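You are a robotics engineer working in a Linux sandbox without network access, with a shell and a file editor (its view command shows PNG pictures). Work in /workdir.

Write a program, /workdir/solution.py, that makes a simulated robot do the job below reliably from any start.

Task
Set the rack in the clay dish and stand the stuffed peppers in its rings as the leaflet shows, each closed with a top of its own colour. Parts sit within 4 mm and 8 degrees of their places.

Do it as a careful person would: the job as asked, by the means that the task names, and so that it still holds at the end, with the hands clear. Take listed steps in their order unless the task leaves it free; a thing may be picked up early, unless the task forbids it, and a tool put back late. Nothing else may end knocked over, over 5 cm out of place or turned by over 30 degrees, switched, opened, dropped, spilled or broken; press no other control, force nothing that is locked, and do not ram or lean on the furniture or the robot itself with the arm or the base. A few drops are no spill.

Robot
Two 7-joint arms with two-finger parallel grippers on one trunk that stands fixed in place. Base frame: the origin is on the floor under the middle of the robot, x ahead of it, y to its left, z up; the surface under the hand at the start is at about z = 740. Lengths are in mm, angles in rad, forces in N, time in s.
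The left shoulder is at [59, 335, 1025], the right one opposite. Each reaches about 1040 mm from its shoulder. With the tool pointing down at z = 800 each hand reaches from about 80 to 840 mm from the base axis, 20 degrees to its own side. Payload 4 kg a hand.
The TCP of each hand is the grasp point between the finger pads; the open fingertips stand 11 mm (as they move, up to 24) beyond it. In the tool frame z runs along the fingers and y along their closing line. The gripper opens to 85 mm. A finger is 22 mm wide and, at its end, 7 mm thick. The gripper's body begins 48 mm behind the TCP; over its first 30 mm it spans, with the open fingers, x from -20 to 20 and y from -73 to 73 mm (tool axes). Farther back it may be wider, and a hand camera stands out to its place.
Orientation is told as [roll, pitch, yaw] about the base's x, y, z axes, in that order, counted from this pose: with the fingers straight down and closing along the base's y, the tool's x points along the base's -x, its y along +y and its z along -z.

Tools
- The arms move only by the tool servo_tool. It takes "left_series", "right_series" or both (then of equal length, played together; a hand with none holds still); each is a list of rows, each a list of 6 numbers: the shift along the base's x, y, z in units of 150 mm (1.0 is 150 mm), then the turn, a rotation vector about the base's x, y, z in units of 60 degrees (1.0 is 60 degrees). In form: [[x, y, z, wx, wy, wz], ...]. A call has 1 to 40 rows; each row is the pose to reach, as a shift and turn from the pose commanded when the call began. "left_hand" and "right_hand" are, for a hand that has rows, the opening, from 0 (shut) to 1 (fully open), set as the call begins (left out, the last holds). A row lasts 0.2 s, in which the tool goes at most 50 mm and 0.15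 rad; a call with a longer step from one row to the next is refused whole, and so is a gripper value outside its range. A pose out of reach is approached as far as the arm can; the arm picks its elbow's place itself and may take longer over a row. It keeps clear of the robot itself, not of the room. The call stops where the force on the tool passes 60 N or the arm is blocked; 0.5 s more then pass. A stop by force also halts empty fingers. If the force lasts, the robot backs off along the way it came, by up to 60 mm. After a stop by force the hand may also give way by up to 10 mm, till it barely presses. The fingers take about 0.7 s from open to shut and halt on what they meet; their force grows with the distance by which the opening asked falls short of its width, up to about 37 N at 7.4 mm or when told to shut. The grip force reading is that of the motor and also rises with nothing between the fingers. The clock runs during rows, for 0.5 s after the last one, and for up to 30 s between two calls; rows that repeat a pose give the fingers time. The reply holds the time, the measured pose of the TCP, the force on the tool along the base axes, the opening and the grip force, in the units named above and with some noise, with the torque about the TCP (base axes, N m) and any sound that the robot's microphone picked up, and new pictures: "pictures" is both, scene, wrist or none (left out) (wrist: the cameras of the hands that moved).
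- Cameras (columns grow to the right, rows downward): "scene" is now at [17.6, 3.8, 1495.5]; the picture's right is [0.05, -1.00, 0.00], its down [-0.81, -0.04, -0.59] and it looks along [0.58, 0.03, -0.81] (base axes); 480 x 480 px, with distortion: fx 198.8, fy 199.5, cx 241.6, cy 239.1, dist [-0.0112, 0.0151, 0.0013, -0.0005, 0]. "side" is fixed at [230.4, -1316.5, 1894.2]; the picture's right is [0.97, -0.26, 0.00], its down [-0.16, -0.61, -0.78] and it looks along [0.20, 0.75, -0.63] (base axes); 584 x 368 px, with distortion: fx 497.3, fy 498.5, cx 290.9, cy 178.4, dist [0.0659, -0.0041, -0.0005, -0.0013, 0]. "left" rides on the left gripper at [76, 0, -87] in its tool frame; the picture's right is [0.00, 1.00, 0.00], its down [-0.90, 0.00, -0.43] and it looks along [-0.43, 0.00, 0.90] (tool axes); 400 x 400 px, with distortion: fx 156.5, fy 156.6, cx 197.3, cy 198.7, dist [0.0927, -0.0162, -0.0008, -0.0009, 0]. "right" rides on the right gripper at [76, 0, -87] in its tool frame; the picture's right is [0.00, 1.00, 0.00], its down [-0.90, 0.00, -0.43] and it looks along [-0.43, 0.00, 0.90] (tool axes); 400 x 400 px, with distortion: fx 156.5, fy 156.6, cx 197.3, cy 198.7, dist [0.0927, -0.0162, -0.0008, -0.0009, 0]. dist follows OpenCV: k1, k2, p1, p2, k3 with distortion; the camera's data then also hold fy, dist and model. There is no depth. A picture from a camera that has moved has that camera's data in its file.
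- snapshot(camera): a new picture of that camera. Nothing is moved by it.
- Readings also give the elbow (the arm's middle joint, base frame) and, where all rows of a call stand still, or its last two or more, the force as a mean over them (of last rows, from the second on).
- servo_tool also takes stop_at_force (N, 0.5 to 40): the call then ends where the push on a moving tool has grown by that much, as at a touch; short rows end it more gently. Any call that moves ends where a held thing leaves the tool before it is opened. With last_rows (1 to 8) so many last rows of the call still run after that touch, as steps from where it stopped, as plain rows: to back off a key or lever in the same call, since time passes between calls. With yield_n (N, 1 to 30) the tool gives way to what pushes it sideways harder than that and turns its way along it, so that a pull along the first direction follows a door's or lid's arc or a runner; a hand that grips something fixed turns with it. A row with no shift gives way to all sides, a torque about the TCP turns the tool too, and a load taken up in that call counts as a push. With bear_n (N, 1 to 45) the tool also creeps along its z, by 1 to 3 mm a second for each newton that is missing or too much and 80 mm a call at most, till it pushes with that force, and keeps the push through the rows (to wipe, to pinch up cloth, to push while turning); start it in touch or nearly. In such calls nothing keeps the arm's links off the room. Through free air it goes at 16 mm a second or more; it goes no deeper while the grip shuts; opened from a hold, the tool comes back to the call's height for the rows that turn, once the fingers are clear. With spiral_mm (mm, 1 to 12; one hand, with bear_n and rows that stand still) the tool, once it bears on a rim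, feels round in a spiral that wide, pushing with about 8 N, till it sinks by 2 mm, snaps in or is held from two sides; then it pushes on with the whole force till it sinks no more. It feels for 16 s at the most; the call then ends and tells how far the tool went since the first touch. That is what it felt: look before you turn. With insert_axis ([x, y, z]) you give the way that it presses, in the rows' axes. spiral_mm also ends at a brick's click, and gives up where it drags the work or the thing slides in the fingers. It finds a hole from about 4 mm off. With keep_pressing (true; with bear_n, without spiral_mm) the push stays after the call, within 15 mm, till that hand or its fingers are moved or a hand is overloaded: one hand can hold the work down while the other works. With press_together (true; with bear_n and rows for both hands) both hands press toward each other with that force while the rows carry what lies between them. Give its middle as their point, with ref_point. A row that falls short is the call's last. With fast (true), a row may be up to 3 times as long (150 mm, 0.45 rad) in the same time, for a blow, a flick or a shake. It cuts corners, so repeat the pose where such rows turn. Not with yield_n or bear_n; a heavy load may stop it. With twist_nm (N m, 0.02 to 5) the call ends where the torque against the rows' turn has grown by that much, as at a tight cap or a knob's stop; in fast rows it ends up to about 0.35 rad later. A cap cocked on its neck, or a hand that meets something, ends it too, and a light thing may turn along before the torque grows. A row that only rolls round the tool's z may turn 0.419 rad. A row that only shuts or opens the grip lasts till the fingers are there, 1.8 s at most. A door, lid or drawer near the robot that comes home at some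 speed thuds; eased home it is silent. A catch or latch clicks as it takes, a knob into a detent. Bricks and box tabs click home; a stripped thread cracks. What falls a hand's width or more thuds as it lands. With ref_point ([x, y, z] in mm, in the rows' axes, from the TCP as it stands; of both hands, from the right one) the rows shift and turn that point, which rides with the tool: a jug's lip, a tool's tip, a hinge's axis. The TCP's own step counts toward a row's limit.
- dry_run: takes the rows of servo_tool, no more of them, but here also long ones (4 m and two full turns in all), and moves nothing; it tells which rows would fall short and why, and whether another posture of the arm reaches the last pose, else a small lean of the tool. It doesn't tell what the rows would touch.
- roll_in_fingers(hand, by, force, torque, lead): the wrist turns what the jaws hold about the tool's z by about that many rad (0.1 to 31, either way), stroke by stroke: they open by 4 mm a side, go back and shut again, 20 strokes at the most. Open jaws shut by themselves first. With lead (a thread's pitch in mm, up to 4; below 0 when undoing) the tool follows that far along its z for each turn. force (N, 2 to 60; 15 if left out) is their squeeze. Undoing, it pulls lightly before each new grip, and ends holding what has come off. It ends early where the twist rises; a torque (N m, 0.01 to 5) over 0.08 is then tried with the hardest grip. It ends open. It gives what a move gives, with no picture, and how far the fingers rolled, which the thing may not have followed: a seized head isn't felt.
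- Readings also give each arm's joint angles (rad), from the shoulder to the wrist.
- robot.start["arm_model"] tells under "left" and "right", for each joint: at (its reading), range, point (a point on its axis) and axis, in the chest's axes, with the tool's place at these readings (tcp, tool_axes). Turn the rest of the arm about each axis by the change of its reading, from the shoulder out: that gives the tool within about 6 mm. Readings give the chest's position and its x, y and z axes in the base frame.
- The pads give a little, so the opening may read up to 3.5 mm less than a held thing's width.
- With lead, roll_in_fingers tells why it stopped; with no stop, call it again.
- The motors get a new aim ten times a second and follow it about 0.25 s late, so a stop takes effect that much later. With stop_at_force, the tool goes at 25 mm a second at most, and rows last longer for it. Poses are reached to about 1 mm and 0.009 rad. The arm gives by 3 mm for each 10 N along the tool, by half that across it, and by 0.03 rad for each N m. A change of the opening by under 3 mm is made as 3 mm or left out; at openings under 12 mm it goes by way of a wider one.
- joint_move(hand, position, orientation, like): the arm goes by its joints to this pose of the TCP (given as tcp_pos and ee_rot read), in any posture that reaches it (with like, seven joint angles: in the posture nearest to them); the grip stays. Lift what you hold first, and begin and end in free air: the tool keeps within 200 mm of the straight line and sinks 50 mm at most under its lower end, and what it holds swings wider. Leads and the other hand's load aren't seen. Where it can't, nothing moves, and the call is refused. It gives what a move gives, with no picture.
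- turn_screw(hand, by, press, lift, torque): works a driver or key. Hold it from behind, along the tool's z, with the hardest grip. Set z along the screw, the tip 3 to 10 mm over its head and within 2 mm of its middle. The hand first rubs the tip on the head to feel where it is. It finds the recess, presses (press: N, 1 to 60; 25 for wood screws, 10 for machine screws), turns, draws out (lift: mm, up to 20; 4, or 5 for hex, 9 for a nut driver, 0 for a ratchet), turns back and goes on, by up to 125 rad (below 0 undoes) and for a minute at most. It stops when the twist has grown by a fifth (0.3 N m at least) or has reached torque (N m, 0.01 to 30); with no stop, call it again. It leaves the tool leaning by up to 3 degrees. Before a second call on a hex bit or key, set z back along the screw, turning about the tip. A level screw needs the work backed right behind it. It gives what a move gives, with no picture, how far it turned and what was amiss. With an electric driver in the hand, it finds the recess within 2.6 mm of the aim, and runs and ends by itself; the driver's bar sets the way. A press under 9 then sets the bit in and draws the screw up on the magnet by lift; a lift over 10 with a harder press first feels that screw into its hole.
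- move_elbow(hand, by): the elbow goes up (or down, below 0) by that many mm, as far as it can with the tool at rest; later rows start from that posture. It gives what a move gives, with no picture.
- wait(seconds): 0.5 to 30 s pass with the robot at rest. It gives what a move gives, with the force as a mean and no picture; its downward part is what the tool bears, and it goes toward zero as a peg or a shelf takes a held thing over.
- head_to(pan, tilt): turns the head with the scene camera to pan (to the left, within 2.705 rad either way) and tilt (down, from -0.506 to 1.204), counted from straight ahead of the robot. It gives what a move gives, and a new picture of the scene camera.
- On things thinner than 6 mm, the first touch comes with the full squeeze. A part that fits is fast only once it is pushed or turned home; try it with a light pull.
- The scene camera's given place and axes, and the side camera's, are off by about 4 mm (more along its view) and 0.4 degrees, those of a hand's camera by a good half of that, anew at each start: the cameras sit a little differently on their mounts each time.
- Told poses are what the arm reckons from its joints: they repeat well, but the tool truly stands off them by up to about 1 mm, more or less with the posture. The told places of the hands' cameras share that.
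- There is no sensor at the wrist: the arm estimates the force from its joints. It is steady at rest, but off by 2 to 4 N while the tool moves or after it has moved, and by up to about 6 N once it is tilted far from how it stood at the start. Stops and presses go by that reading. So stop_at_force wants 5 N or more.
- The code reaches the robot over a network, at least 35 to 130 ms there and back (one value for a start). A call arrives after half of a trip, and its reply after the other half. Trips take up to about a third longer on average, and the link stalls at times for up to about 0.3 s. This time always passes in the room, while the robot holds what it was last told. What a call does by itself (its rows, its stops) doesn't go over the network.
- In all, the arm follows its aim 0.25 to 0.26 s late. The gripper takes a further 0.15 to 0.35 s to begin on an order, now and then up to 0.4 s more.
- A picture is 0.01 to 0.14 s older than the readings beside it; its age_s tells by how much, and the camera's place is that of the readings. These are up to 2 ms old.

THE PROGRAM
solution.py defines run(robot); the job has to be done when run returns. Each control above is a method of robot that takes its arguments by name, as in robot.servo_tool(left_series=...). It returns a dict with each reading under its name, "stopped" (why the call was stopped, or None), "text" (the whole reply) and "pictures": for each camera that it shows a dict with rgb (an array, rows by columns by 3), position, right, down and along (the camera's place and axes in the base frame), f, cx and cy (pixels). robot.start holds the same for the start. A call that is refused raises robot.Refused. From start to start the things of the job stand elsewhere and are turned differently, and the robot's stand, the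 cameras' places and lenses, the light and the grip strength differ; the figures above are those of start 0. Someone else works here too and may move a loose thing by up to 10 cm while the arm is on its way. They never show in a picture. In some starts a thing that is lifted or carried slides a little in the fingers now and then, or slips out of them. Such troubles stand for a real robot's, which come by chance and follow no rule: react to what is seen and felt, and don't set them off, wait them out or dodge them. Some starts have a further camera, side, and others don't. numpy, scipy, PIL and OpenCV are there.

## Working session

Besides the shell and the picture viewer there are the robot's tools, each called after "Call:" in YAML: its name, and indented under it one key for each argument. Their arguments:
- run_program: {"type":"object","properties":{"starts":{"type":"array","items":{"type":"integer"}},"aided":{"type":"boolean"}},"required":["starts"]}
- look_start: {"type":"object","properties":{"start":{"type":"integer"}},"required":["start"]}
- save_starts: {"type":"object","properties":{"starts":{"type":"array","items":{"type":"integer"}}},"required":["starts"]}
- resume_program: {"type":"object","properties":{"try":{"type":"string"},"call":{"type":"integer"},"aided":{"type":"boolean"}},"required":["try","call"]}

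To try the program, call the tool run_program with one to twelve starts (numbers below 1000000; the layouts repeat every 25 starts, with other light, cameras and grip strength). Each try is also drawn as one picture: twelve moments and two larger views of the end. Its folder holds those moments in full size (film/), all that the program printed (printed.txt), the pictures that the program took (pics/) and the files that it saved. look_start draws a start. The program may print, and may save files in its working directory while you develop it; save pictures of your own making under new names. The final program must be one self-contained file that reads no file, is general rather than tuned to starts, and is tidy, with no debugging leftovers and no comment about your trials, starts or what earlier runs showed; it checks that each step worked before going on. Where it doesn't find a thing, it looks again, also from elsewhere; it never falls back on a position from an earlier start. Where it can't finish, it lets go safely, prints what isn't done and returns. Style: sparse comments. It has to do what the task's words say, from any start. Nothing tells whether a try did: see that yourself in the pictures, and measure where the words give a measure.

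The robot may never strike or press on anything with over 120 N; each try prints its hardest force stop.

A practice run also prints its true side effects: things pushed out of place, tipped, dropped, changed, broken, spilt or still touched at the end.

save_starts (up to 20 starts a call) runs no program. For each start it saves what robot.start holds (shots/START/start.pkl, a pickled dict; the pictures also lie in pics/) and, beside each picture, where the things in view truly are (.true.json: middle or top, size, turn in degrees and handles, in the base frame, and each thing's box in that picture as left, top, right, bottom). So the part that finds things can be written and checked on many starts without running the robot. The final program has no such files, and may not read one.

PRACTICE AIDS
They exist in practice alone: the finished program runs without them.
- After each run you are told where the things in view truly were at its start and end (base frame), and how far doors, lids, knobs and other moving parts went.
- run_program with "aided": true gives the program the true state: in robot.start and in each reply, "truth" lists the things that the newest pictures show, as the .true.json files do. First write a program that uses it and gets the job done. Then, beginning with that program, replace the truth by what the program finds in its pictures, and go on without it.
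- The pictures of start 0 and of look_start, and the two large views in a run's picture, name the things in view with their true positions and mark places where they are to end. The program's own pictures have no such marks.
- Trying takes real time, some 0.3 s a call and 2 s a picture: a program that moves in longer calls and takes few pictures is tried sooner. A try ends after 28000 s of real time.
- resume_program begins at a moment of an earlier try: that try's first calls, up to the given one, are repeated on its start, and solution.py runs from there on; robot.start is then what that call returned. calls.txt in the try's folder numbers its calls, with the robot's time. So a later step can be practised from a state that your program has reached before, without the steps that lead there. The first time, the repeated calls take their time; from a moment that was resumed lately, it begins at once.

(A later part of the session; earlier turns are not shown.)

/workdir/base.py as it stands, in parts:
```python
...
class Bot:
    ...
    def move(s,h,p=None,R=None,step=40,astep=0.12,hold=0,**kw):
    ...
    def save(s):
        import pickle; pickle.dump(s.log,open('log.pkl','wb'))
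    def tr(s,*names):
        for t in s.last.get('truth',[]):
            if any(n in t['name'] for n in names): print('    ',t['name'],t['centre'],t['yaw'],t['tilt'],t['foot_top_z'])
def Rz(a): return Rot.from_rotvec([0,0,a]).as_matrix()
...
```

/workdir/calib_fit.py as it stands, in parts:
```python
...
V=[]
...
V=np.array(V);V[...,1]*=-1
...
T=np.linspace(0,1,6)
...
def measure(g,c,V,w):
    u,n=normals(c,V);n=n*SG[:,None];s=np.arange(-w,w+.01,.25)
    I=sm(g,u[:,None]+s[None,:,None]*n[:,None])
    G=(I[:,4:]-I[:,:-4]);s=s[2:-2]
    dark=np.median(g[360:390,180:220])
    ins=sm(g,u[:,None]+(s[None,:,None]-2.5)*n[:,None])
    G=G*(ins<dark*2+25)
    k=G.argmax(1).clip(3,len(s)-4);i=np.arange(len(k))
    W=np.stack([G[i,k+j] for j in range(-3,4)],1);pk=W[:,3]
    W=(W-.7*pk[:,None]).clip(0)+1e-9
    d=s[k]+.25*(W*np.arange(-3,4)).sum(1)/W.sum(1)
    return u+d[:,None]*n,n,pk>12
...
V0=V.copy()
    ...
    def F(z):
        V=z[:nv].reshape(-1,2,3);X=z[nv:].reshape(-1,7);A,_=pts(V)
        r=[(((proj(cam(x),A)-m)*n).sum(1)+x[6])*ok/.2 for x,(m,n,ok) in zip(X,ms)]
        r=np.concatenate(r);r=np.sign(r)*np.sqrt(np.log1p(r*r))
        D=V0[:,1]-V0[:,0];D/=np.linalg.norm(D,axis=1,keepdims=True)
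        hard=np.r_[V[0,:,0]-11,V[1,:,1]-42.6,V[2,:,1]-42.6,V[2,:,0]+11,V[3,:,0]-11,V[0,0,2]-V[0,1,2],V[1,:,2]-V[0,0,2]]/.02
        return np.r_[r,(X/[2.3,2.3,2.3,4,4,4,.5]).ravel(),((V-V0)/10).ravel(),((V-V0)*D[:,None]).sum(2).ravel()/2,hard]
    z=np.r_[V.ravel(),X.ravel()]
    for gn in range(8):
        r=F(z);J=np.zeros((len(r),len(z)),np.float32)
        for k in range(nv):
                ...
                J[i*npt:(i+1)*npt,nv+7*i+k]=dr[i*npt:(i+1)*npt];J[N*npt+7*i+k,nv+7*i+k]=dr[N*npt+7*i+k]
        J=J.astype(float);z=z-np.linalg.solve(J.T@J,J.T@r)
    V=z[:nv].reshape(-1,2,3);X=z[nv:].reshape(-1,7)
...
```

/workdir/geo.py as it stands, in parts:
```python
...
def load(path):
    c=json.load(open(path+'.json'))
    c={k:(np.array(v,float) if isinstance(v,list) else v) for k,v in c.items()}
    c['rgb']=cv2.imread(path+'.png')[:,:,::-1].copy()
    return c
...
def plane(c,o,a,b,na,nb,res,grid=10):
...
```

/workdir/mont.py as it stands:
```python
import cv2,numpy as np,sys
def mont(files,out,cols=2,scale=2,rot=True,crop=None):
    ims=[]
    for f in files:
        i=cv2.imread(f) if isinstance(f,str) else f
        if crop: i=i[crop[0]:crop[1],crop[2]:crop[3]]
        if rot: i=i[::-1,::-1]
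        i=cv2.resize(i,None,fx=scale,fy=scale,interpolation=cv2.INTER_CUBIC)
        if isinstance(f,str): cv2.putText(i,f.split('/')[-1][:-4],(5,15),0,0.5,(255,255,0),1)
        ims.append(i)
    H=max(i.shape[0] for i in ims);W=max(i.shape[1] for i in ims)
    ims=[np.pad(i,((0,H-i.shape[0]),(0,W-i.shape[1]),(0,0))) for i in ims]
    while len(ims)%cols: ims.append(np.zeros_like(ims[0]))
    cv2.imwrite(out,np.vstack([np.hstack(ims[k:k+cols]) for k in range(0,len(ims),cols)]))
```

```bash
cd /workdir; python3 - <<'E'
s=open('calib_fit.py').read()
s=s.replace("r=np.concatenate(r);r=np.sign(r)*np.sqrt(np.log1p(r*r))","r=np.concatenate(r)*WT")
s=s.replace("V[1,:,2]-V[0,0,2]]/.02","V[1,:,2]-V[0,0,2],V[2:,0,0]-V[2:,1,0],V[7,0,0]-V[6,0,0],V[11,0,0]-V[6,0,0],V[6,0,2]-V[6,1,2]]/.01")
s=s.replace("        r=F(z);J=","        WT=1.;r=F(z)[:len(imgs)*npt];WT=1/np.sqrt(1+r*r)\n        r=F(z);J=")
s=s.replace("z=z-np.linalg.solve(J.T@J,J.T@r)","z=z-np.linalg.solve(J.T@J+np.eye(len(z))*.5,J.T@r)")
s=s.replace("for gn in range(8)","for gn in range(15)").replace("((V-V0)*D[:,None]).sum(2).ravel()/2","((V-V0)*D[:,None]).sum(2).ravel()/.7")
s=s.replace("X/[2.3,2.3,2.3,4,4,4,.5]","X/[2,2,2,3,3,3,.2]")
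s=s.replace("(W*np.arange(-3,4))","(W*np.arange(-3,4))")
open('calib_fit.py','w').write(s)
E
time python3 calib_fit.py | tail -32
```

```text
 [ 14.     6.63 -50.28  14.     0.66 -51.72]
 [ 30.    11.38 -61.16  30.    13.95 -62.44]
 [ 30.    14.07 -62.58  30.    15.52 -64.06]
 [  8.    66.52 -33.41   8.    60.63 -31.46]
 [ 14.    14.62 -50.28  14.    14.56 -51.9 ]]
[-1. -1. -1.  1.  1. -1. -1. -1.  1.  1. -1.  1.  1.  1.  1. -1. -1.  1.  1.  1. -1. -1.  1. -1.]
0 5822.188490211864 mean [ 0.02 -0.05 -0.4  -1.05  0.86 -0.88 -0.27] sd [1.82 1.34 2.46 2.39 1.98 2.26 0.1 ]
1 4243.724285552539 mean [-0.32 -0.05  0.   -1.22 -0.   -0.87 -0.14] sd [1.87 1.37 2.58 2.24 1.31 2.19 0.09]
2 4512.2852201766755 mean [-0.31 -0.05  0.   -1.23 -0.06 -0.85 -0.14] sd [1.88 1.38 2.58 2.23 1.7  2.18 0.09]
[[ 10.99  48.18  11.1   10.98  42.75  11.08]
 [  8.18  42.6   11.1   -4.74  42.56  11.11]
 [-10.98  42.64   9.5  -10.99  42.62 -23.62]
 [ 11.    49.08   7.88  11.    49.24   0.51]
 [  7.58  55.52   0.87   7.58  55.62 -21.01]
 [ 16.49  45.52 -27.21  16.49  35.17 -44.71]
 [ 10.27  14.2  -48.32  10.26   7.71 -48.34]
 [ 10.27   6.29 -48.76  10.27   0.33 -50.32]
 [  8.14  16.76 -49.95   8.14  19.61 -51.31]
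 [  8.17  22.77 -54.11   8.17  24.16 -55.88]
 [  7.24  66.61 -33.12   7.24  60.78 -30.99]
 [ 10.27  15.37 -49.26  10.27  15.64 -53.28]]
med [ 2.04 -0.08  0.01 -0.02 -0.03  0.02  0.03  0.03  0.   -0.02  0.   -0.06  2.07  0.01  0.04  0.    0.03  0.02 -0.05 -0.03 -0.01  0.   -0.01 -0.06]
mad [2.04 0.13 0.11 0.13 0.13 0.24 0.09 0.1  0.08 0.13 0.07 0.2  2.07 0.1  0.1  0.08 0.11 0.24 0.11 0.1  0.09 0.09 0.08 0.21]
('0', 'left') [ 0.72  0.99 -0.44 -0.31  1.57 -3.83 -0.1 ]
('0', 'right') [-2.51 -0.15 -0.77 -0.86 -4.4   2.29 -0.02]
('1', 'left') [-1.57  1.05 -0.09 -4.36 -2.99 -1.56 -0.05]
('1', 'right') [ 0.07 -0.46 -1.98 -0.77 -0.59 -0.59 -0.09]
('2', 'left') [-3.71  0.53  3.57  0.52 -0.5  -0.65 -0.08]
('2', 'right') [ 3.32 -1.36 -5.25 -0.64 -0.48 -1.07 -0.05]
('3', 'left') [-1.24 -2.73  0.23  2.22 -1.47 -2.83 -0.29]
('3', 'right') [-0.85 -1.11 -0.83  2.71  1.01 -0.85 -0.06]
[-0.36  0.2   0.11 -1.6  -0.29 -0.83 -0.16] [-0.26 -0.29 -0.1  -0.85  0.17 -0.87 -0.13]
real	0m29.151s
user	0m36.710s
sys	0m1.012s
```

```bash
cd /workdir; sed -i 's/V\[1,:,2\]-V\[0,0,2\],/V[1,0,2]-V[1,1,2],/' calib_fit.py; time python3 calib_fit.py | tail -26
```

```text
0 4595.4001635560135 mean [-0.59 -0.06 -0.18 -1.19 -0.36 -1.   -0.01] sd [1.83 1.35 2.47 2.37 2.03 2.26 0.1 ]
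1 4028.110633038472 mean [-0.58 -0.05 -0.01 -1.23 -0.49 -0.92 -0.02] sd [1.88 1.37 2.58 2.25 1.65 2.17 0.09]
2 4241.894604389718 mean [-0.58 -0.04 -0.01 -1.19 -0.43 -0.84 -0.02] sd [1.86 1.37 2.57 2.24 1.85 2.2  0.09]
[[ 10.99  47.98   6.94  11.01  42.46   6.94]
 [  8.    42.62  10.96  -4.97  42.58  10.97]
 [-11.    42.62   9.47 -11.    42.58 -23.5 ]
 [ 11.    48.69   7.81  11.    48.86   0.43]
 [  7.6   55.14   0.84   7.6   55.28 -21.04]
 [ 14.57  45.99 -27.63  14.57  34.48 -44.1 ]
 [ 10.19  14.17 -48.52  10.18   7.75 -48.55]
 [ 10.19   6.34 -48.94  10.19   0.38 -50.5 ]
 [  8.07  16.75 -50.18   8.07  19.48 -51.49]
 [  8.17  22.59 -54.27   8.17  23.99 -56.04]
 [  7.26  66.49 -33.56   7.26  60.67 -31.44]
 [ 10.19  14.79 -49.36  10.19  16.42 -52.94]]
med [ 0.04 -0.04 -0.01  0.02 -0.03  0.04  0.03  0.03  0.01 -0.03  0.01 -0.    0.01  0.03  0.02  0.01  0.04 -0.   -0.05 -0.03 -0.01  0.01 -0.01 -0.03]
mad [0.19 0.12 0.1  0.08 0.13 0.27 0.09 0.1  0.09 0.13 0.07 0.2  0.14 0.1  0.1  0.1  0.12 0.32 0.1  0.1  0.09 0.08 0.08 0.2 ]
('0', 'left') [ 0.48  0.99 -0.49 -0.25  1.45 -3.7   0.04]
('0', 'right') [-2.7  -0.17 -0.78 -0.84 -5.55  2.19  0.1 ]
('1', 'left') [-1.86  1.12 -0.12 -4.11 -3.19 -1.15  0.03]
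('1', 'right') [-0.21 -0.47 -2.03 -0.7  -0.36 -0.67  0.05]
('2', 'left') [-3.93  0.6   3.48  0.77 -0.58 -0.08  0.02]
('2', 'right') [ 3.04 -1.36 -5.22 -0.66 -1.2  -1.11  0.06]
('3', 'left') [-1.67 -2.71  0.12  2.44  0.34 -2.95 -0.17]
('3', 'right') [-1.09 -1.14 -0.86  2.97  0.65 -1.23  0.05]
[-0.66  0.23  0.08 -1.56 -0.3  -0.64 -0.03] [-0.51 -0.31 -0.09 -0.83 -0.57 -1.03 -0.  ]
real	0m27.828s
user	0m35.430s
sys	0m0.864s
```

```bash
cd /workdir; python3 - <<'E'
s=open('calib_fit.py').read()
s=s.replace("V[0,:,0]-11,","V[0,0,0]-V[0,1,0],V[0,0,2]-V[1,0,2],").replace("V[2,:,0]+11,V[3,:,0]-11,","")
open('calib_fit.py','w').write(s)
E
time python3 calib_fit.py | tail -26
```

```text
0 4596.405707776482 mean [-0.01 -0.06 -0.27 -1.2  -0.28 -1.01 -0.  ] sd [1.82 1.36 2.48 2.34 2.3  2.26 0.1 ]
1 4208.1418890713885 mean [ 0.03 -0.05 -0.02 -1.24 -0.36 -0.89 -0.01] sd [1.86 1.39 2.59 2.19 1.96 2.24 0.09]
2 4231.017586209518 mean [ 0.02 -0.04 -0.01 -1.2  -0.34 -0.82 -0.01] sd [1.86 1.37 2.57 2.23 2.37 2.17 0.09]
[[  8.85  47.99  10.95   8.85  42.34  10.95]
 [  7.96  42.62  10.95  -4.95  42.58  10.96]
 [-10.37  42.62   9.48 -10.38  42.58 -23.47]
 [ 12.74  44.61   6.99  12.74  48.77   0.52]
 [  7.84  55.42   0.81   7.84  55.59 -21.05]
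 [ 13.27  47.03 -28.55  13.27  33.83 -43.46]
 [ 10.43  14.09 -48.31  10.42   7.82 -48.33]
 [ 10.43   6.3  -48.75  10.43   0.33 -50.31]
 [  8.37  16.76 -49.98   8.37  19.54 -51.31]
 [  8.62  22.68 -54.24   8.62  24.05 -56.  ]
 [  7.68  66.53 -33.4    7.68  60.77 -31.23]
 [ 10.43  15.16 -49.9   10.43  16.42 -52.47]]
med [ 0.05 -0.04 -0.01 -0.05 -0.03  0.02  0.03  0.03  0.   -0.03  0.    0.01  0.02  0.03  0.01 -0.04  0.03 -0.02 -0.05 -0.03 -0.01  0.02 -0.01 -0.02]
mad [0.2  0.11 0.11 0.58 0.13 0.12 0.09 0.11 0.09 0.12 0.09 0.13 0.15 0.1  0.1  0.26 0.11 0.12 0.11 0.1  0.08 0.09 0.07 0.13]
('0', 'left') [ 1.03  0.97 -0.56 -0.37  2.57 -3.97  0.04]
('0', 'right') [-2.1  -0.26 -0.75 -1.09 -5.91  1.14  0.1 ]
('1', 'left') [-1.37  1.16 -0.15 -4.28 -1.81 -0.43  0.04]
('1', 'right') [ 0.39 -0.47 -2.05 -0.72 -0.21 -0.57  0.05]
('2', 'left') [-3.32  0.63  3.49  0.61 -0.61  0.33  0.02]
('2', 'right') [ 3.6  -1.35 -5.28 -0.74 -0.51 -1.12  0.04]
('3', 'left') [-1.05 -2.73  0.1   2.04  0.27 -2.91 -0.15]
('3', 'right') [-0.47 -1.15 -0.89  2.98  0.66 -1.36  0.04]
[-0.06  0.22  0.07 -1.57 -0.11 -0.73 -0.03] [ 0.1  -0.29 -0.09 -0.83 -0.57 -0.91  0.01]
real	0m30.839s
user	0m38.274s
sys	0m1.370s
```

```bash
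cd /workdir; cat >> geo.py <<'E'
import pickle
from scipy.spatial.transform import Rotation as Rot
_a=np.radians(25.5);M=np.array([[0,1,0],[-np.cos(_a),0,-np.sin(_a)],[-np.sin(_a),0,np.cos(_a)]]).T
P0=np.array([75.8,0,-87.])
def fix(c,x):
    Rt=np.array([c['right'],c['down'],c['along']]).T@M.T
    R=Rt@Rot.from_rotvec(x[3:6]/1000).as_matrix()@M
    return dict(c,position=c['position']+Rt@x[:3],right=R[:,0],down=R[:,1],along=R[:,2])
def views(run,start):
    X=pickle.load(open('/workdir/calib.pkl','rb'))[2]
    L=pickle.load(open(f'/workdir/runs/{run}/log.pkl','rb'))
    return {i:fix(c,X[(str(start),h)]) for i,d in enumerate(L) if i for h,c in d.get('pictures',{}).items() if h in('left','right')}
def facing(c,o,na,nb,res,grid=5):
    d=np.array(o,float)-c['position'];a=np.cross(d,[0,0,1.]);a/=np.linalg.norm(a)
    return plane(c,o,a,[0,0,1],na,nb,res,grid)
E
python3 -c "
from geo import *
from mont import *
V=views('006_start0',0)
ims=[facing(V[k],[475,190,760],30,30,0.15) for k in (7,8,10)]+[plane(V[6],[475,190,750],[0,-1,0],[1,0,0],30,30,.15,5)]
ims+=[facing(V[k],[643,-210,782],40,40,0.2) for k in (28,30)]+[plane(V[k],[643,-210,812],[0,-1,0],[1,0,0],30,30,.15,5) for k in(25,26)]
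mont(ims,'/tmp/a.png',4,1,False)
"
```

```text
(no output)
```

View /tmp/a.png

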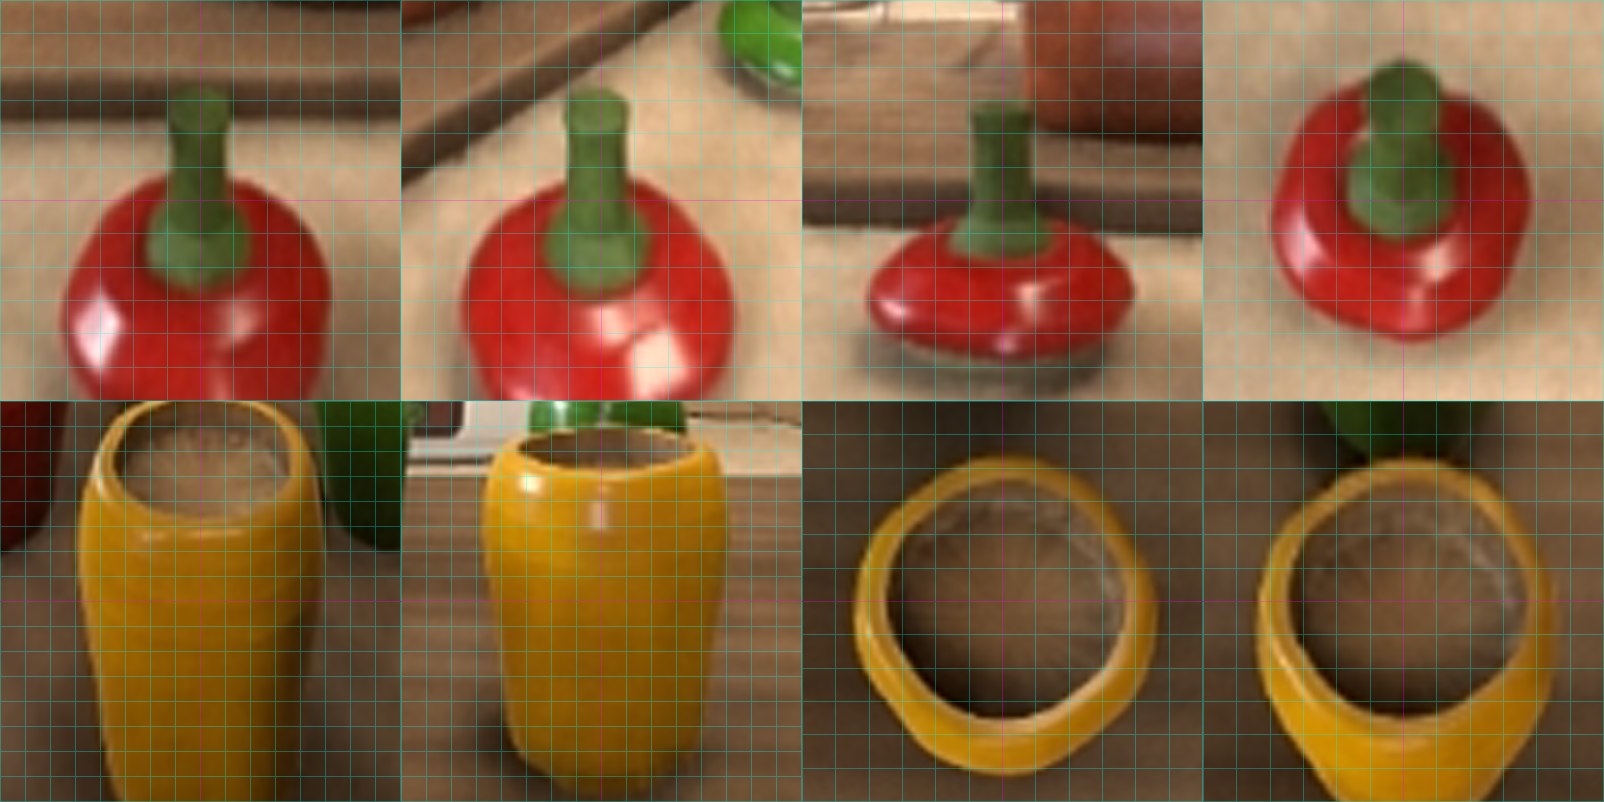

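```bash
cd /workdir; python3 -c "
from geo import *
from mont import *
V=views('006_start0',0)
ims=[plane(V[k],[650,75,792],[0,-1,0],[1,0,0],140,120,.35,10) for k in(12,14)]+[plane(V[13],[650,75,757],[0,-1,0],[1,0,0],140,120,.35,10)]
ims+=[np.vstack([plane(V[21],[733-30,363,790],[0,-1,0],[0,0,1],140,50,.35,10),plane(V[16],[650-106,75,775],[0,-1,0],[0,0,1],140,30,.35,10),plane(V[18],[733,363,822],[0,-1,0],[1,0,0],140,40,.35,10)])]
mont(ims,'/tmp/a.png',2,1,False)
"
```

```text
(no output)
```

View /tmp/a.png

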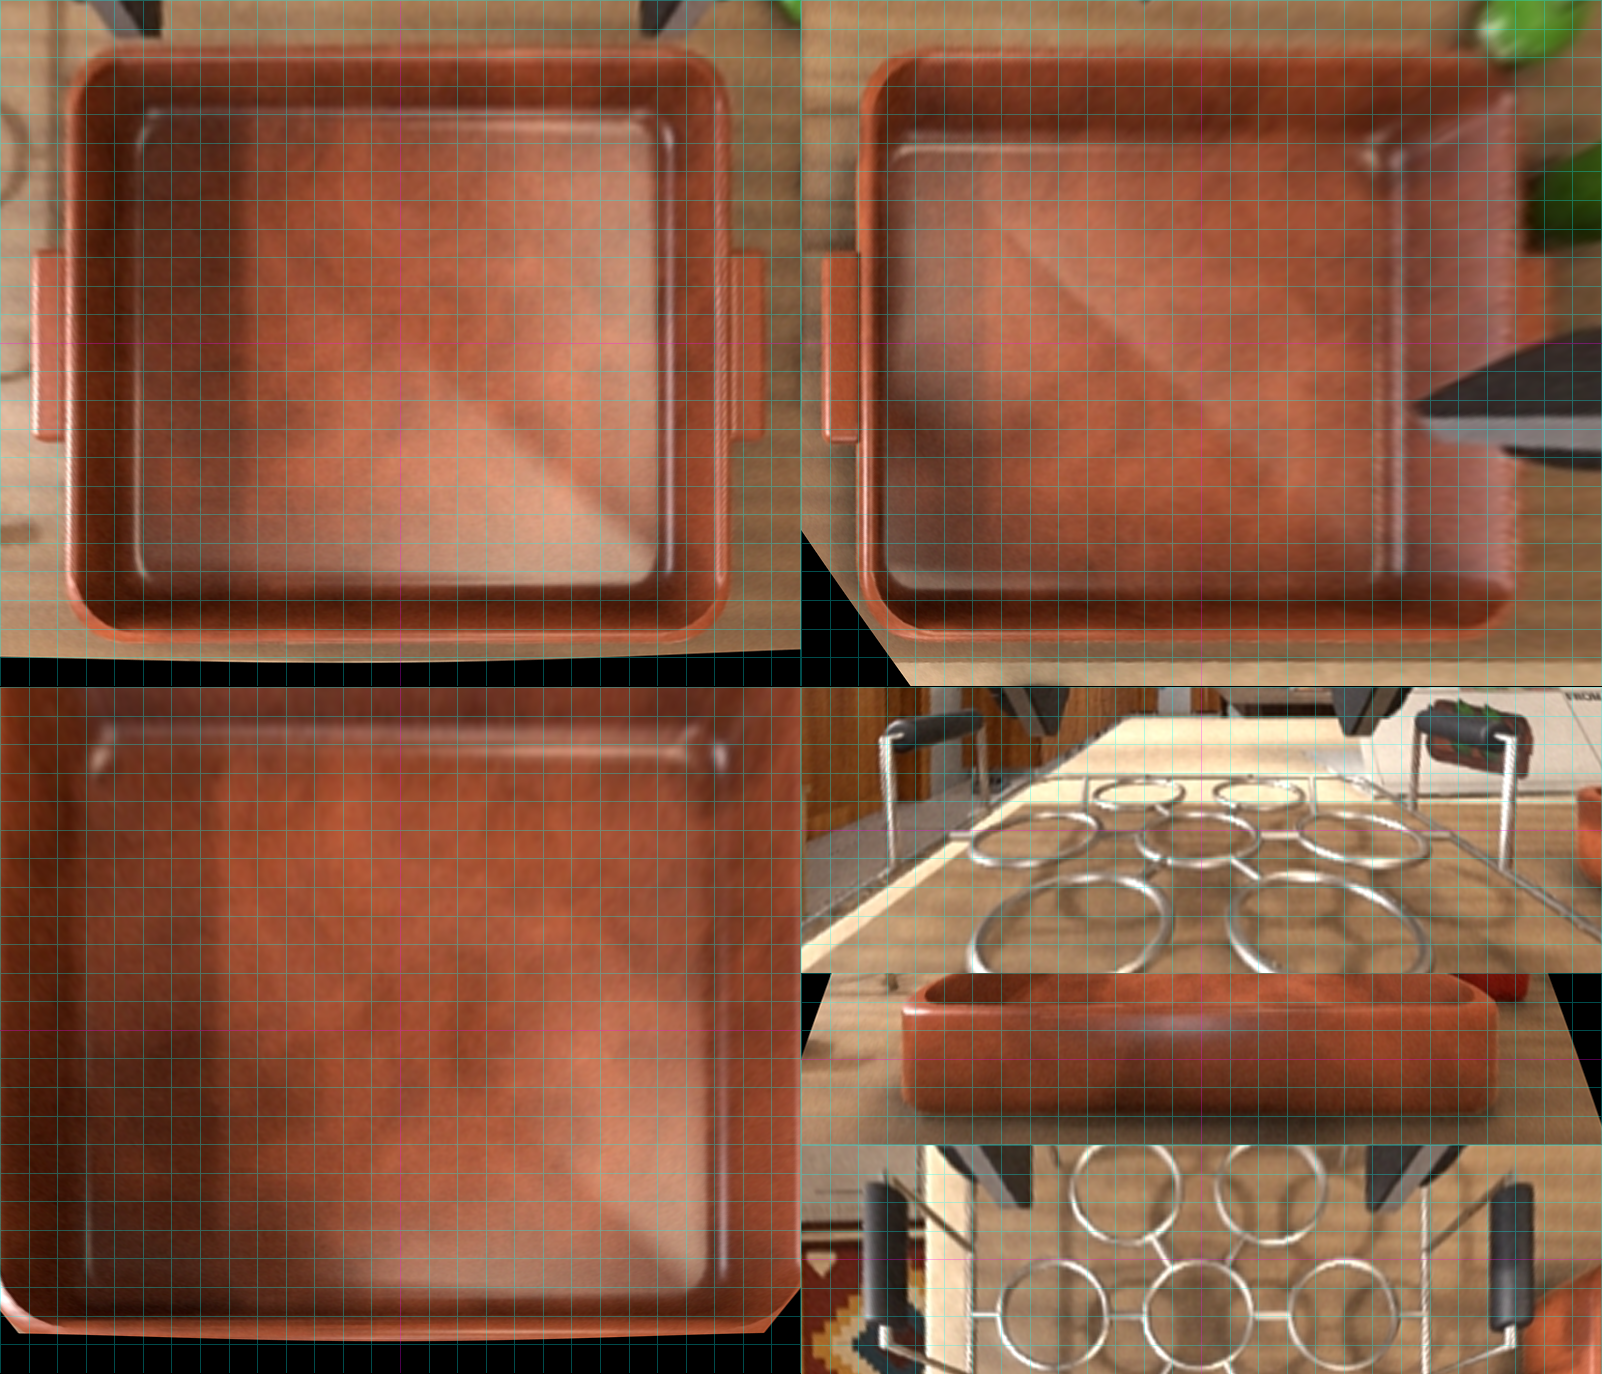

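```bash
cd /workdir; cat >> base.py <<'E'
def lean(az,tilt): return Rz(az)@Rot.from_rotvec([0,-tilt,0]).as_matrix()@np.diag([1.,-1,-1])
def tip(o): return 11+np.sqrt(57.15**2-(o/2-5.4)**2)-43.4
E
cat base.py > solution.py; cat >> solution.py <<'E'
def run(robot):
    b=Bot(robot)
    W=dict(pictures='wrist',hold=2)
    def J(h): print('     j',b.last[h+'_joint angles'],b.last[h+'_moment'])
    b.move('left',[500,300,980],lean(-1.6,0)); b.move('left',[500,300,980],lean(0,0),**W); J('left')
    b.move('right',[450,-300,980],lean(1.6,0)); b.move('right',[450,-300,980],lean(0,0),**W); J('right')
    d=np.array([-.866,.5,0]);az=np.radians(60)
    g=np.array([733,363,788.])+34.5*d
    b.move('left',g+[0,0,80],lean(az,0),grip=50,**W);J('left')
    b.move('left',g,lean(az,0),step=20,hold=2)
    b.move('left',g,lean(az,0),grip=0,hold=6,pictures='wrist');b.tr('rack')
    b.move('left',g+[0,0,70],lean(az,0),step=20,**W);b.tr('rack');J('left')
    g=np.array([650,75,793.])+34.5*d
    b.move('left',g+[0,0,65],lean(az,0),**W);b.tr('rack');J('left')
    b.move('left',g+[0,0,42],lean(az,0),**W);b.tr('rack')
    b.move('left',g+[0,0,-8],lean(az,0),step=5,stop_at_force=7,pictures='wrist');b.tr('rack','dish');J('left')
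    b.move('left',grip=50,hold=5,pictures='wrist');b.tr('rack','dish')
    b.move('left',g+[0,0,100],lean(az,0),**W);b.tr('rack','dish')
    b.move('left',[500,350,980],lean(0,0))
    t=0.35
    def at(p,az,o): return np.array(p,float)-lean(az,t)[:,2]*(tip(o)-12)
    p=at([643,-210,752+47],0.5,48)
    b.move('right',p+[0,0,60],lean(.5,t),grip=66,**W);J('right')
    b.move('right',p,lean(.5,t),step=20,**W)
    for o in(54,50,47,44):
        b.move('right',p,lean(.5,t),grip=o,hold=4)
    b.move('right',p+[0,0,90],lean(.5,t),**W);b.tr('yellow')
    p=at([650,75,757+47],0.52,48)
    b.move('right',p+[0,0,85],lean(.52,t),**W);J('right');b.tr('yellow')
    b.move('right',p+[0,0,30],lean(.52,t),**W);b.tr('yellow')
    b.move('right',p+[0,0,-8],lean(.52,t),step=5,stop_at_force=5,pictures='wrist');b.tr('yellow')
    b.move('right',grip=58,hold=5,pictures='wrist');b.tr('yellow')
    b.move('right',p+[0,0,80],lean(.52,t),**W);b.tr('yellow')
    b.move('right',[450,-300,980],lean(0,0))
    t=0.2
    p=at([487,380,740+31],0,9)
    b.move('left',p+[0,0,50],lean(0,t),grip=36,**W);J('left')
    b.move('left',p,lean(0,t),step=20,**W)
    b.move('left',p,lean(0,t),grip=0,hold=6);b.tr('yellow')
    b.move('left',p+[0,0,130],lean(0,t),**W);b.tr('yellow')
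    p=at([650,75,757+55+31],0,9)
    b.move('left',p+[0,0,50],lean(0,t),**W);J('left');b.tr('yellow')
    b.move('left',p+[0,0,12],lean(0,t),**W);b.tr('yellow')
    b.move('left',p+[0,0,-8],lean(0,t),step=4,stop_at_force=5,pictures='wrist');b.tr('yellow')
    b.move('left',grip=25,hold=5,pictures='wrist');b.tr('yellow')
    b.move('left',p+[0,0,50],lean(0,t),**W);b.tr('yellow')
    b.move('left',[500,350,980],lean(0,0))
    b.save()
E
```

```text
(no output)
```

Call:
run_program:
  starts: [0]
  aided: true

```text
start 0: the program ran to its end; ended at 79 s after 37 calls; force stops 0; side effects: sp top broken; picture: runs/007_start0/film.png
truly, at the start (base frame, mm): clay dish middle [650.0, 75.0, 772.0], turned -90.0 degrees; pepper rack middle [733.0, 363.0, 790.0], turned -90.0 degrees; stuffed yellow pepper middle [643.0, -210.0, 782.0], turned -90.0 degrees; yellow pepper top middle [487.0, 380.0, 757.0], turned 39.0 degrees; stuffed red pepper middle [643.0, -125.0, 782.0], turned -53.0 degrees; red pepper top middle [556.0, -391.0, 757.0], turned -173.0 degrees; stuffed red pepper middle [809.0, -326.0, 782.0], turned -112.0 degrees; red pepper top middle [475.0, 190.0, 757.0], turned 27.0 degrees; stuffed green pepper middle [725.0, -125.0, 782.0], turned 21.0 degrees; green pepper top middle [486.0, 106.0, 757.0], turned 126.0 degrees; stuffed green pepper middle [643.0, -295.0, 782.0], turned 58.0 degrees; green pepper top middle [521.0, -223.0, 769.0], turned -163.0 degrees; stuffed green pepper middle [725.0, -210.0, 782.0], turned 95.0 degrees; green pepper top middle [571.0, 284.0, 769.0], turned -55.0 degrees; stuffed green pepper middle [727.0, -315.0, 782.0], turned -114.0 degrees; green pepper top middle [805.0, -101.0, 769.0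], turned 118.0 degrees
truly, at the end (base frame, mm): clay dish middle [650.0, 75.0, 772.0], turned -90.0 degrees; pepper rack middle [650.0, 74.0, 797.0], turned -91.0 degrees; stuffed yellow pepper middle [651.0, 74.0, 789.0], turned -89.0 degrees; yellow pepper top middle [651.0, 75.0, 830.0], turned 39.0 degrees; stuffed red pepper middle [643.0, -125.0, 782.0], turned -53.0 degrees; red pepper top middle [556.0, -391.0, 757.0], turned -173.0 degrees; stuffed red pepper middle [809.0, -326.0, 782.0], turned -112.0 degrees; red pepper top middle [475.0, 190.0, 757.0], turned 27.0 degrees; stuffed green pepper middle [725.0, -125.0, 782.0], turned 21.0 degrees; green pepper top middle [486.0, 106.0, 757.0], turned 126.0 degrees; stuffed green pepper middle [643.0, -295.0, 782.0], turned 58.0 degrees; green pepper top middle [521.0, -223.0, 769.0], turned -163.0 degrees; stuffed green pepper middle [725.0, -210.0, 782.0], turned 95.0 degrees; green pepper top middle [571.0, 284.0, 769.0], turned -55.0 degrees; stuffed green pepper middle [727.0, -315.0, 782.0], turned -114.0 degrees; green pepper top middle [805.0, -101.0, 769.0], turned 118.0 degrees
.8] [0.004, 0.0, 3.14] F [1.6, 0.4, -0.1] op 58.0 0.1 None t 60.4
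left [484.5 380.  833.5] -> [484.3, 380.0, 833.4] [0.003, 0.197, 3.142] F [0.3, -0.5, -0.1] op 36.4 0.1 None t 62.1
     j [-0.089, 0.475, 0.073, 2.079, -0.175, 0.4, 0.305] [0.05, 0.14, 0.06]
left [484.5 380.  783.5] -> [484.6, 379.6, 783.2] [-0.005, 0.203, 3.14] F [-1.0, -1.7, 0.1] op 36.4 0.1 None t 63.7
left [484.5 380.  783.5] -> [484.3, 380.6, 783.2] [0.004, 0.202, 3.142] F [-1.7, -1.0, -0.3] op 8.4 36.7 None t 65.7
     stuffed yellow pepper [651.0, 74.0, 789.0] -89.0 0 [759.0, 819.0]
     yellow pepper top [487.0, 381.0, 758.0] 39.0 0 [740.0, 775.0]
left [484.5 380.  913.5] -> [484.0, 380.1, 914.1] [0.004, 0.197, -3.14] F [-1.0, -1.0, -0.8] op 8.4 36.3 None t 67.4
     stuffed yellow pepper [651.0, 74.0, 789.0] -89.0 0 [759.0, 819.0]
     yellow pepper top [487.0, 380.0, 889.0] 39.0 0 [871.0, 906.0]
left [647.5  75.  905.5] -> [648.3, 74.3, 905.2] [-0.002, 0.199, -3.14] F [-1.8, -1.0, -0.5] op 8.4 37.0 None t 70.2
     j [0.524, 0.775, 0.148, 1.182, -0.023, 1.011, -0.417] [0.24, -0.28, 0.09]
     stuffed yellow pepper [651.0, 74.0, 789.0] -89.0 0 [759.0, 819.0]
     yellow pepper top [651.0, 74.0, 880.0] 39.0 0 [862.0, 897.0]
left [647.5  75.  867.5] -> [646.6, 75.4, 867.1] [-0.002, 0.199, -3.14] F [-1.0, -0.6, -0.2] op 8.4 36.8 None t 71.4
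     stuffed yellow pepper [651.0, 74.0, 789.0] -89.0 0 [759.0, 819.0]
     yellow pepper top [649.0, 75.0, 842.0] 39.0 0 [824.0, 859.0]
left [647.5  75.  847.5] -> [647.9, 75.2, 855.6] [-0.002, 0.199, -3.14] F [-1.0, -0.5, -0.2] op 8.4 36.5 stopped in row 5 (left hand): the force on the tool changed by as much as was asked; the commanded pose now lies on the row's line, as far along as the tool got t 73.1
     stuffed yellow pepper [651.0, 74.0, 789.0] -89.0 0 [759.0, 819.0]
     yellow pepper top [650.0, 75.0, 830.0] 39.0 0 [813.0, 848.0]
left [647.9  75.2 855.6] -> [648.0, 75.1, 855.8] [-0.002, 0.199, -3.14] F [-1.4, 0.0, 0.1] op 24.8 0.0 None t 75.2
     stuffed yellow pepper [651.0, 74.0, 789.0] -89.0 0 [759.0, 819.0]
     yellow pepper top [651.0, 75.0, 830.0] 39.0 0 [813.0, 848.0]
left [647.5  75.  905.5] -> [647.3, 75.4, 905.5] [-0.003, 0.206, 3.135] F [-1.3, -0.2, -0.4] op 24.8 0.1 None t 76.6
     stuffed yellow pepper [651.0, 74.0, 789.0] -89.0 0 [759.0, 819.0]
     yellow pepper top [651.0, 75.0, 830.0] 39.0 0 [813.0, 848.0]
left [500. 350. 980.] -> [499.5, 350.0, 979.9] [0.003, -0.003, 3.14] F [0.0, -1.8, -1.4] op 24.8 0.1 None t 79.2
```

```bash
cd /workdir; cut -c1-170 runs/007_start0/printed.txt | grep -v "pepper top" | head -72; python3 -c "
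from geo import *
from mont import *
V=views('007_start0',0);print(list(V))
ks=list(V)
mont([V[k]['rgb'][:330,:,::-1] for k in ks[:24:1] if k in (2,5,7,9,11,13,15,16,21,23,25,26,28,31,33,35,36)],'/tmp/a.png',5,.9,False)
"
```

```text
left [500. 300. 980.] -> [499.9, 299.8, 980.2] [0.004, 0.005, 1.546] F [-1.4, -0.9, 0.6] op 85.2 0.0 None t 3.2
left [500. 300. 980.] -> [500.2, 300.4, 979.8] [0.0, -0.004, 3.135] F [-1.8, -0.7, -0.6] op 85.2 0.0 None t 7.0
     j [0.136, 0.374, 0.101, 1.613, -0.042, 1.159, -0.017] [0.02, -0.27, 0.0]
right [ 450. -300.  980.] -> [450.1, -300.0, 979.6] [-0.003, 0.0, -1.543] F [1.7, 0.5, 1.5] op 85.2 0.0 None t 10.2
right [ 450. -300.  980.] -> [450.0, -299.7, 980.5] [0.003, 0.0, -3.14] F [1.8, 1.0, 0.0] op 85.2 0.2 None t 13.9
     j [-0.227, 0.293, -0.393, 1.759, 0.129, 1.114, -0.206] [-0.19, 0.16, -0.12]
left [703.1 380.2 868. ] -> [702.7, 380.3, 868.2] [-0.002, -0.006, -2.092] F [-0.4, -0.9, -1.1] op 50.4 0.0 None t 16.7
     j [0.044, 0.967, 0.332, 0.908, -0.284, 1.311, -0.824] [0.02, -0.07, 0.04]
left [703.1 380.2 788. ] -> [703.6, 380.4, 788.0] [-0.002, 0.005, -2.093] F [-1.0, 0.0, -0.1] op 50.4 0.0 None t 18.7
left [703.1 380.2 788. ] -> [702.6, 379.6, 788.5] [0.004, 0.0, -2.093] F [0.0, 0.7, -1.3] op 26.4 36.2 None t 20.7
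     pepper rack [732.0, 362.0, 790.0] -91.0 0 [751.0, 828.0]
left [703.1 380.2 858. ] -> [703.2, 380.5, 857.6] [0.002, -0.002, -2.093] F [-2.0, -2.2, -2.9] op 26.4 36.7 None t 22.4
     pepper rack [733.0, 363.0, 859.0] -91.0 0 [820.0, 897.0]
     j [0.044, 0.974, 0.325, 0.927, -0.281, 1.278, -0.822] [0.12, -0.39, 0.12]
left [620.1  92.2 858. ] -> [619.4, 92.5, 857.6] [-0.002, 0.002, -2.1] F [-1.6, 0.5, -2.0] op 26.4 36.6 None t 25.0
     pepper rack [648.0, 74.0, 859.0] -92.0 0 [819.0, 898.0]
     j [0.565, 0.883, 0.358, 1.133, -0.295, 1.176, -1.258] [-0.15, -0.29, -0.02]
left [620.1  92.2 835. ] -> [620.7, 92.3, 834.8] [-0.003, 0.002, -2.091] F [-2.2, -0.1, -1.7] op 26.4 37.5 None t 26.2
     pepper rack [650.0, 75.0, 836.0] -91.0 0 [796.0, 875.0]
left [620.1  92.2 785. ] -> [620.7, 92.2, 795.2] [-0.001, 0.002, -2.091] F [-2.0, 0.8, -0.4] op 26.4 36.6 stopped in row 10 (left hand): the force on the tool changed by 
     clay dish [650.0, 75.0, 772.0] -90.0 0 [752.0, 792.0]
     pepper rack [650.0, 75.0, 797.0] -91.0 0 [758.0, 835.0]
     j [0.56, 0.96, 0.339, 1.185, -0.319, 1.047, -1.248] [-0.25, -0.32, 0.16]
left [620.7  92.2 795.2] -> [620.7, 92.2, 795.2] [-0.001, 0.002, -2.091] F [-1.8, 0.5, -0.1] op 50.4 0.0 None t 31.1
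     clay dish [650.0, 75.0, 772.0] -90.0 0 [752.0, 792.0]
     pepper rack [650.0, 74.0, 797.0] -91.0 0 [758.0, 835.0]
left [620.1  92.2 893. ] -> [620.2, 92.2, 893.1] [0.001, -0.007, -2.1] F [-0.6, 0.1, -0.9] op 50.4 0.0 None t 32.6
     clay dish [650.0, 75.0, 772.0] -90.0 0 [752.0, 792.0]
     pepper rack [650.0, 74.0, 797.0] -91.0 0 [758.0, 835.0]
left [500. 350. 980.] -> [498.5, 350.3, 980.0] [0.002, 0.005, 3.138] F [0.6, -1.1, -0.6] op 50.4 0.0 None t 35.0
right [ 640.1 -211.6  868.1] -> [639.7, -211.6, 867.6] [0.001, 0.349, -2.64] F [1.6, -1.0, -0.4] op 66.4 0.1 None t 37.2
     j [-0.14, 0.693, -0.445, 1.621, 0.319, 0.559, 0.093] [0.13, 0.0, 0.07]
right [ 640.1 -211.6  808.1] -> [640.2, -211.3, 808.2] [0.001, 0.349, -2.64] F [2.1, -0.6, -0.1] op 66.4 0.0 None t 38.8
right [ 640.1 -211.6  808.1] -> [640.2, -211.4, 808.2] [0.001, 0.349, -2.64] F [2.1, -0.7, 0.0] op 54.4 0.1 None t 40.3
right [ 640.1 -211.6  808.1] -> [640.2, -212.4, 808.2] [0.001, 0.349, -2.64] F [1.5, -0.9, -0.2] op 50.4 0.0 None t 41.9
right [ 640.1 -211.6  808.1] -> [640.4, -211.2, 808.3] [-0.003, 0.353, -2.648] F [0.8, -2.1, -0.2] op 48.0 2.5 None t 43.5
right [ 640.1 -211.6  808.1] -> [639.6, -211.8, 808.6] [-0.004, 0.354, -2.639] F [1.1, -1.1, 3.4] op 46.8 8.8 None t 45.5
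right [ 640.1 -211.6  898.1] -> [640.2, -211.4, 897.8] [0.005, 0.351, -2.639] F [2.2, -0.5, -1.4] op 46.8 8.6 None t 47.1
     stuffed yellow pepper [643.0, -210.0, 871.0] -90.0 0 [841.0, 902.0]
right [647.1  73.4 898.1] -> [647.0, 73.3, 897.9] [0.0, 0.351, -2.623] F [2.8, 0.8, -1.2] op 46.8 8.8 None t 49.7
     j [0.476, 0.869, -0.307, 1.098, 0.361, 0.873, -0.307] [-0.17, 0.34, 0.0]
     stuffed yellow pepper [650.0, 75.0, 871.0] -89.0 0 [841.0, 901.0]
right [647.1  73.4 843.1] -> [646.8, 73.1, 843.0] [0.002, 0.346, -2.625] F [0.0, -0.6, 1.3] op 46.8 9.0 None t 51.0
     stuffed yellow pepper [650.0, 74.0, 816.0] -89.0 0 [786.0, 847.0]
right [647.1  73.4 805.1] -> [648.0, 73.1, 815.5] [0.003, 0.349, -2.623] F [2.0, 0.7, 1.3] op 46.8 9.0 stopped in row 8 (right hand): the force on the tool changed by as 
     stuffed yellow pepper [651.0, 74.0, 789.0] -89.0 0 [759.0, 819.0]
right [648.   73.1 815.5] -> [648.1, 73.1, 815.5] [0.003, 0.349, -2.623] F [2.1, 0.9, 1.4] op 58.0 0.0 None t 55.5
     stuffed yellow pepper [651.0, 74.0, 789.0] -89.0 0 [759.0, 819.0]
right [647.1  73.4 893.1] -> [646.9, 73.6, 893.3] [-0.005, 0.351, -2.618] F [1.2, 0.7, 0.1] op 58.0 0.0 None t 56.8
     stuffed yellow pepper [651.0, 74.0, 789.0] -89.0 0 [759.0, 819.0]
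right [ 450. -300.  980.] -> [449.6, -299.1, 979.8] [0.004, 0.0, 3.14] F [1.6, 0.4, -0.1] op 58.0 0.1 None t 60.4
left [484.5 380.  833.5] -> [484.3, 380.0, 833.4] [0.003, 0.197, 3.142] F [0.3, -0.5, -0.1] op 36.4 0.1 None t 62.1
     j [-0.089, 0.475, 0.073, 2.079, -0.175, 0.4, 0.305] [0.05, 0.14, 0.06]
left [484.5 380.  783.5] -> [484.6, 379.6, 783.2] [-0.005, 0.203, 3.14] F [-1.0, -1.7, 0.1] op 36.4 0.1 None t 63.7
left [484.5 380.  783.5] -> [484.3, 380.6, 783.2] [0.004, 0.202, 3.142] F [-1.7, -1.0, -0.3] op 8.4 36.7 None t 65.7
     stuffed yellow pepper [651.0, 74.0, 789.0] -89.0 0 [759.0, 819.0]
left [484.5 380.  913.5] -> [484.0, 380.1, 914.1] [0.004, 0.197, -3.14] F [-1.0, -1.0, -0.8] op 8.4 36.3 None t 67.4
     stuffed yellow pepper [651.0, 74.0, 789.0] -89.0 0 [759.0, 819.0]
left [647.5  75.  905.5] -> [648.3, 74.3, 905.2] [-0.002, 0.199, -3.14] F [-1.8, -1.0, -0.5] op 8.4 37.0 None t 70.2
     j [0.524, 0.775, 0.148, 1.182, -0.023, 1.011, -0.417] [0.24, -0.28, 0.09]
     stuffed yellow pepper [651.0, 74.0, 789.0] -89.0 0 [759.0, 819.0]
left [647.5  75.  867.5] -> [646.6, 75.4, 867.1] [-0.002, 0.199, -3.14] F [-1.0, -0.6, -0.2] op 8.4 36.8 None t 71.4
     stuffed yellow pepper [651.0, 74.0, 789.0] -89.0 0 [759.0, 819.0]
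left [647.5  75.  847.5] -> [647.9, 75.2, 855.6] [-0.002, 0.199, -3.14] F [-1.0, -0.5, -0.2] op 8.4 36.5 stopped in row 5 (left hand): the force on the tool changed by as
     stuffed yellow pepper [651.0, 74.0, 789.0] -89.0 0 [759.0, 819.0]
left [647.9  75.2 855.6] -> [648.0, 75.1, 855.8] [-0.002, 0.199, -3.14] F [-1.4, 0.0, 0.1] op 24.8 0.0 None t 75.2
     stuffed yellow pepper [651.0, 74.0, 789.0] -89.0 0 [759.0, 819.0]
left [647.5  75.  905.5] -> [647.3, 75.4, 905.5] [-0.003, 0.206, 3.135] F [-1.3, -0.2, -0.4] op 24.8 0.1 None t 76.6
     stuffed yellow pepper [651.0, 74.0, 789.0] -89.0 0 [759.0, 819.0]
left [500. 350. 980.] -> [499.5, 350.0, 979.9] [0.003, -0.003, 3.14] F [0.0, -1.8, -1.4] op 24.8 0.1 None t 79.2
[2, 4, 5, 7, 8, 9, 10, 11, 12, 13, 15, 16, 21, 22, 23, 24, 25, 26, 28, 29, 31, 32, 33, 34, 35, 36]
```

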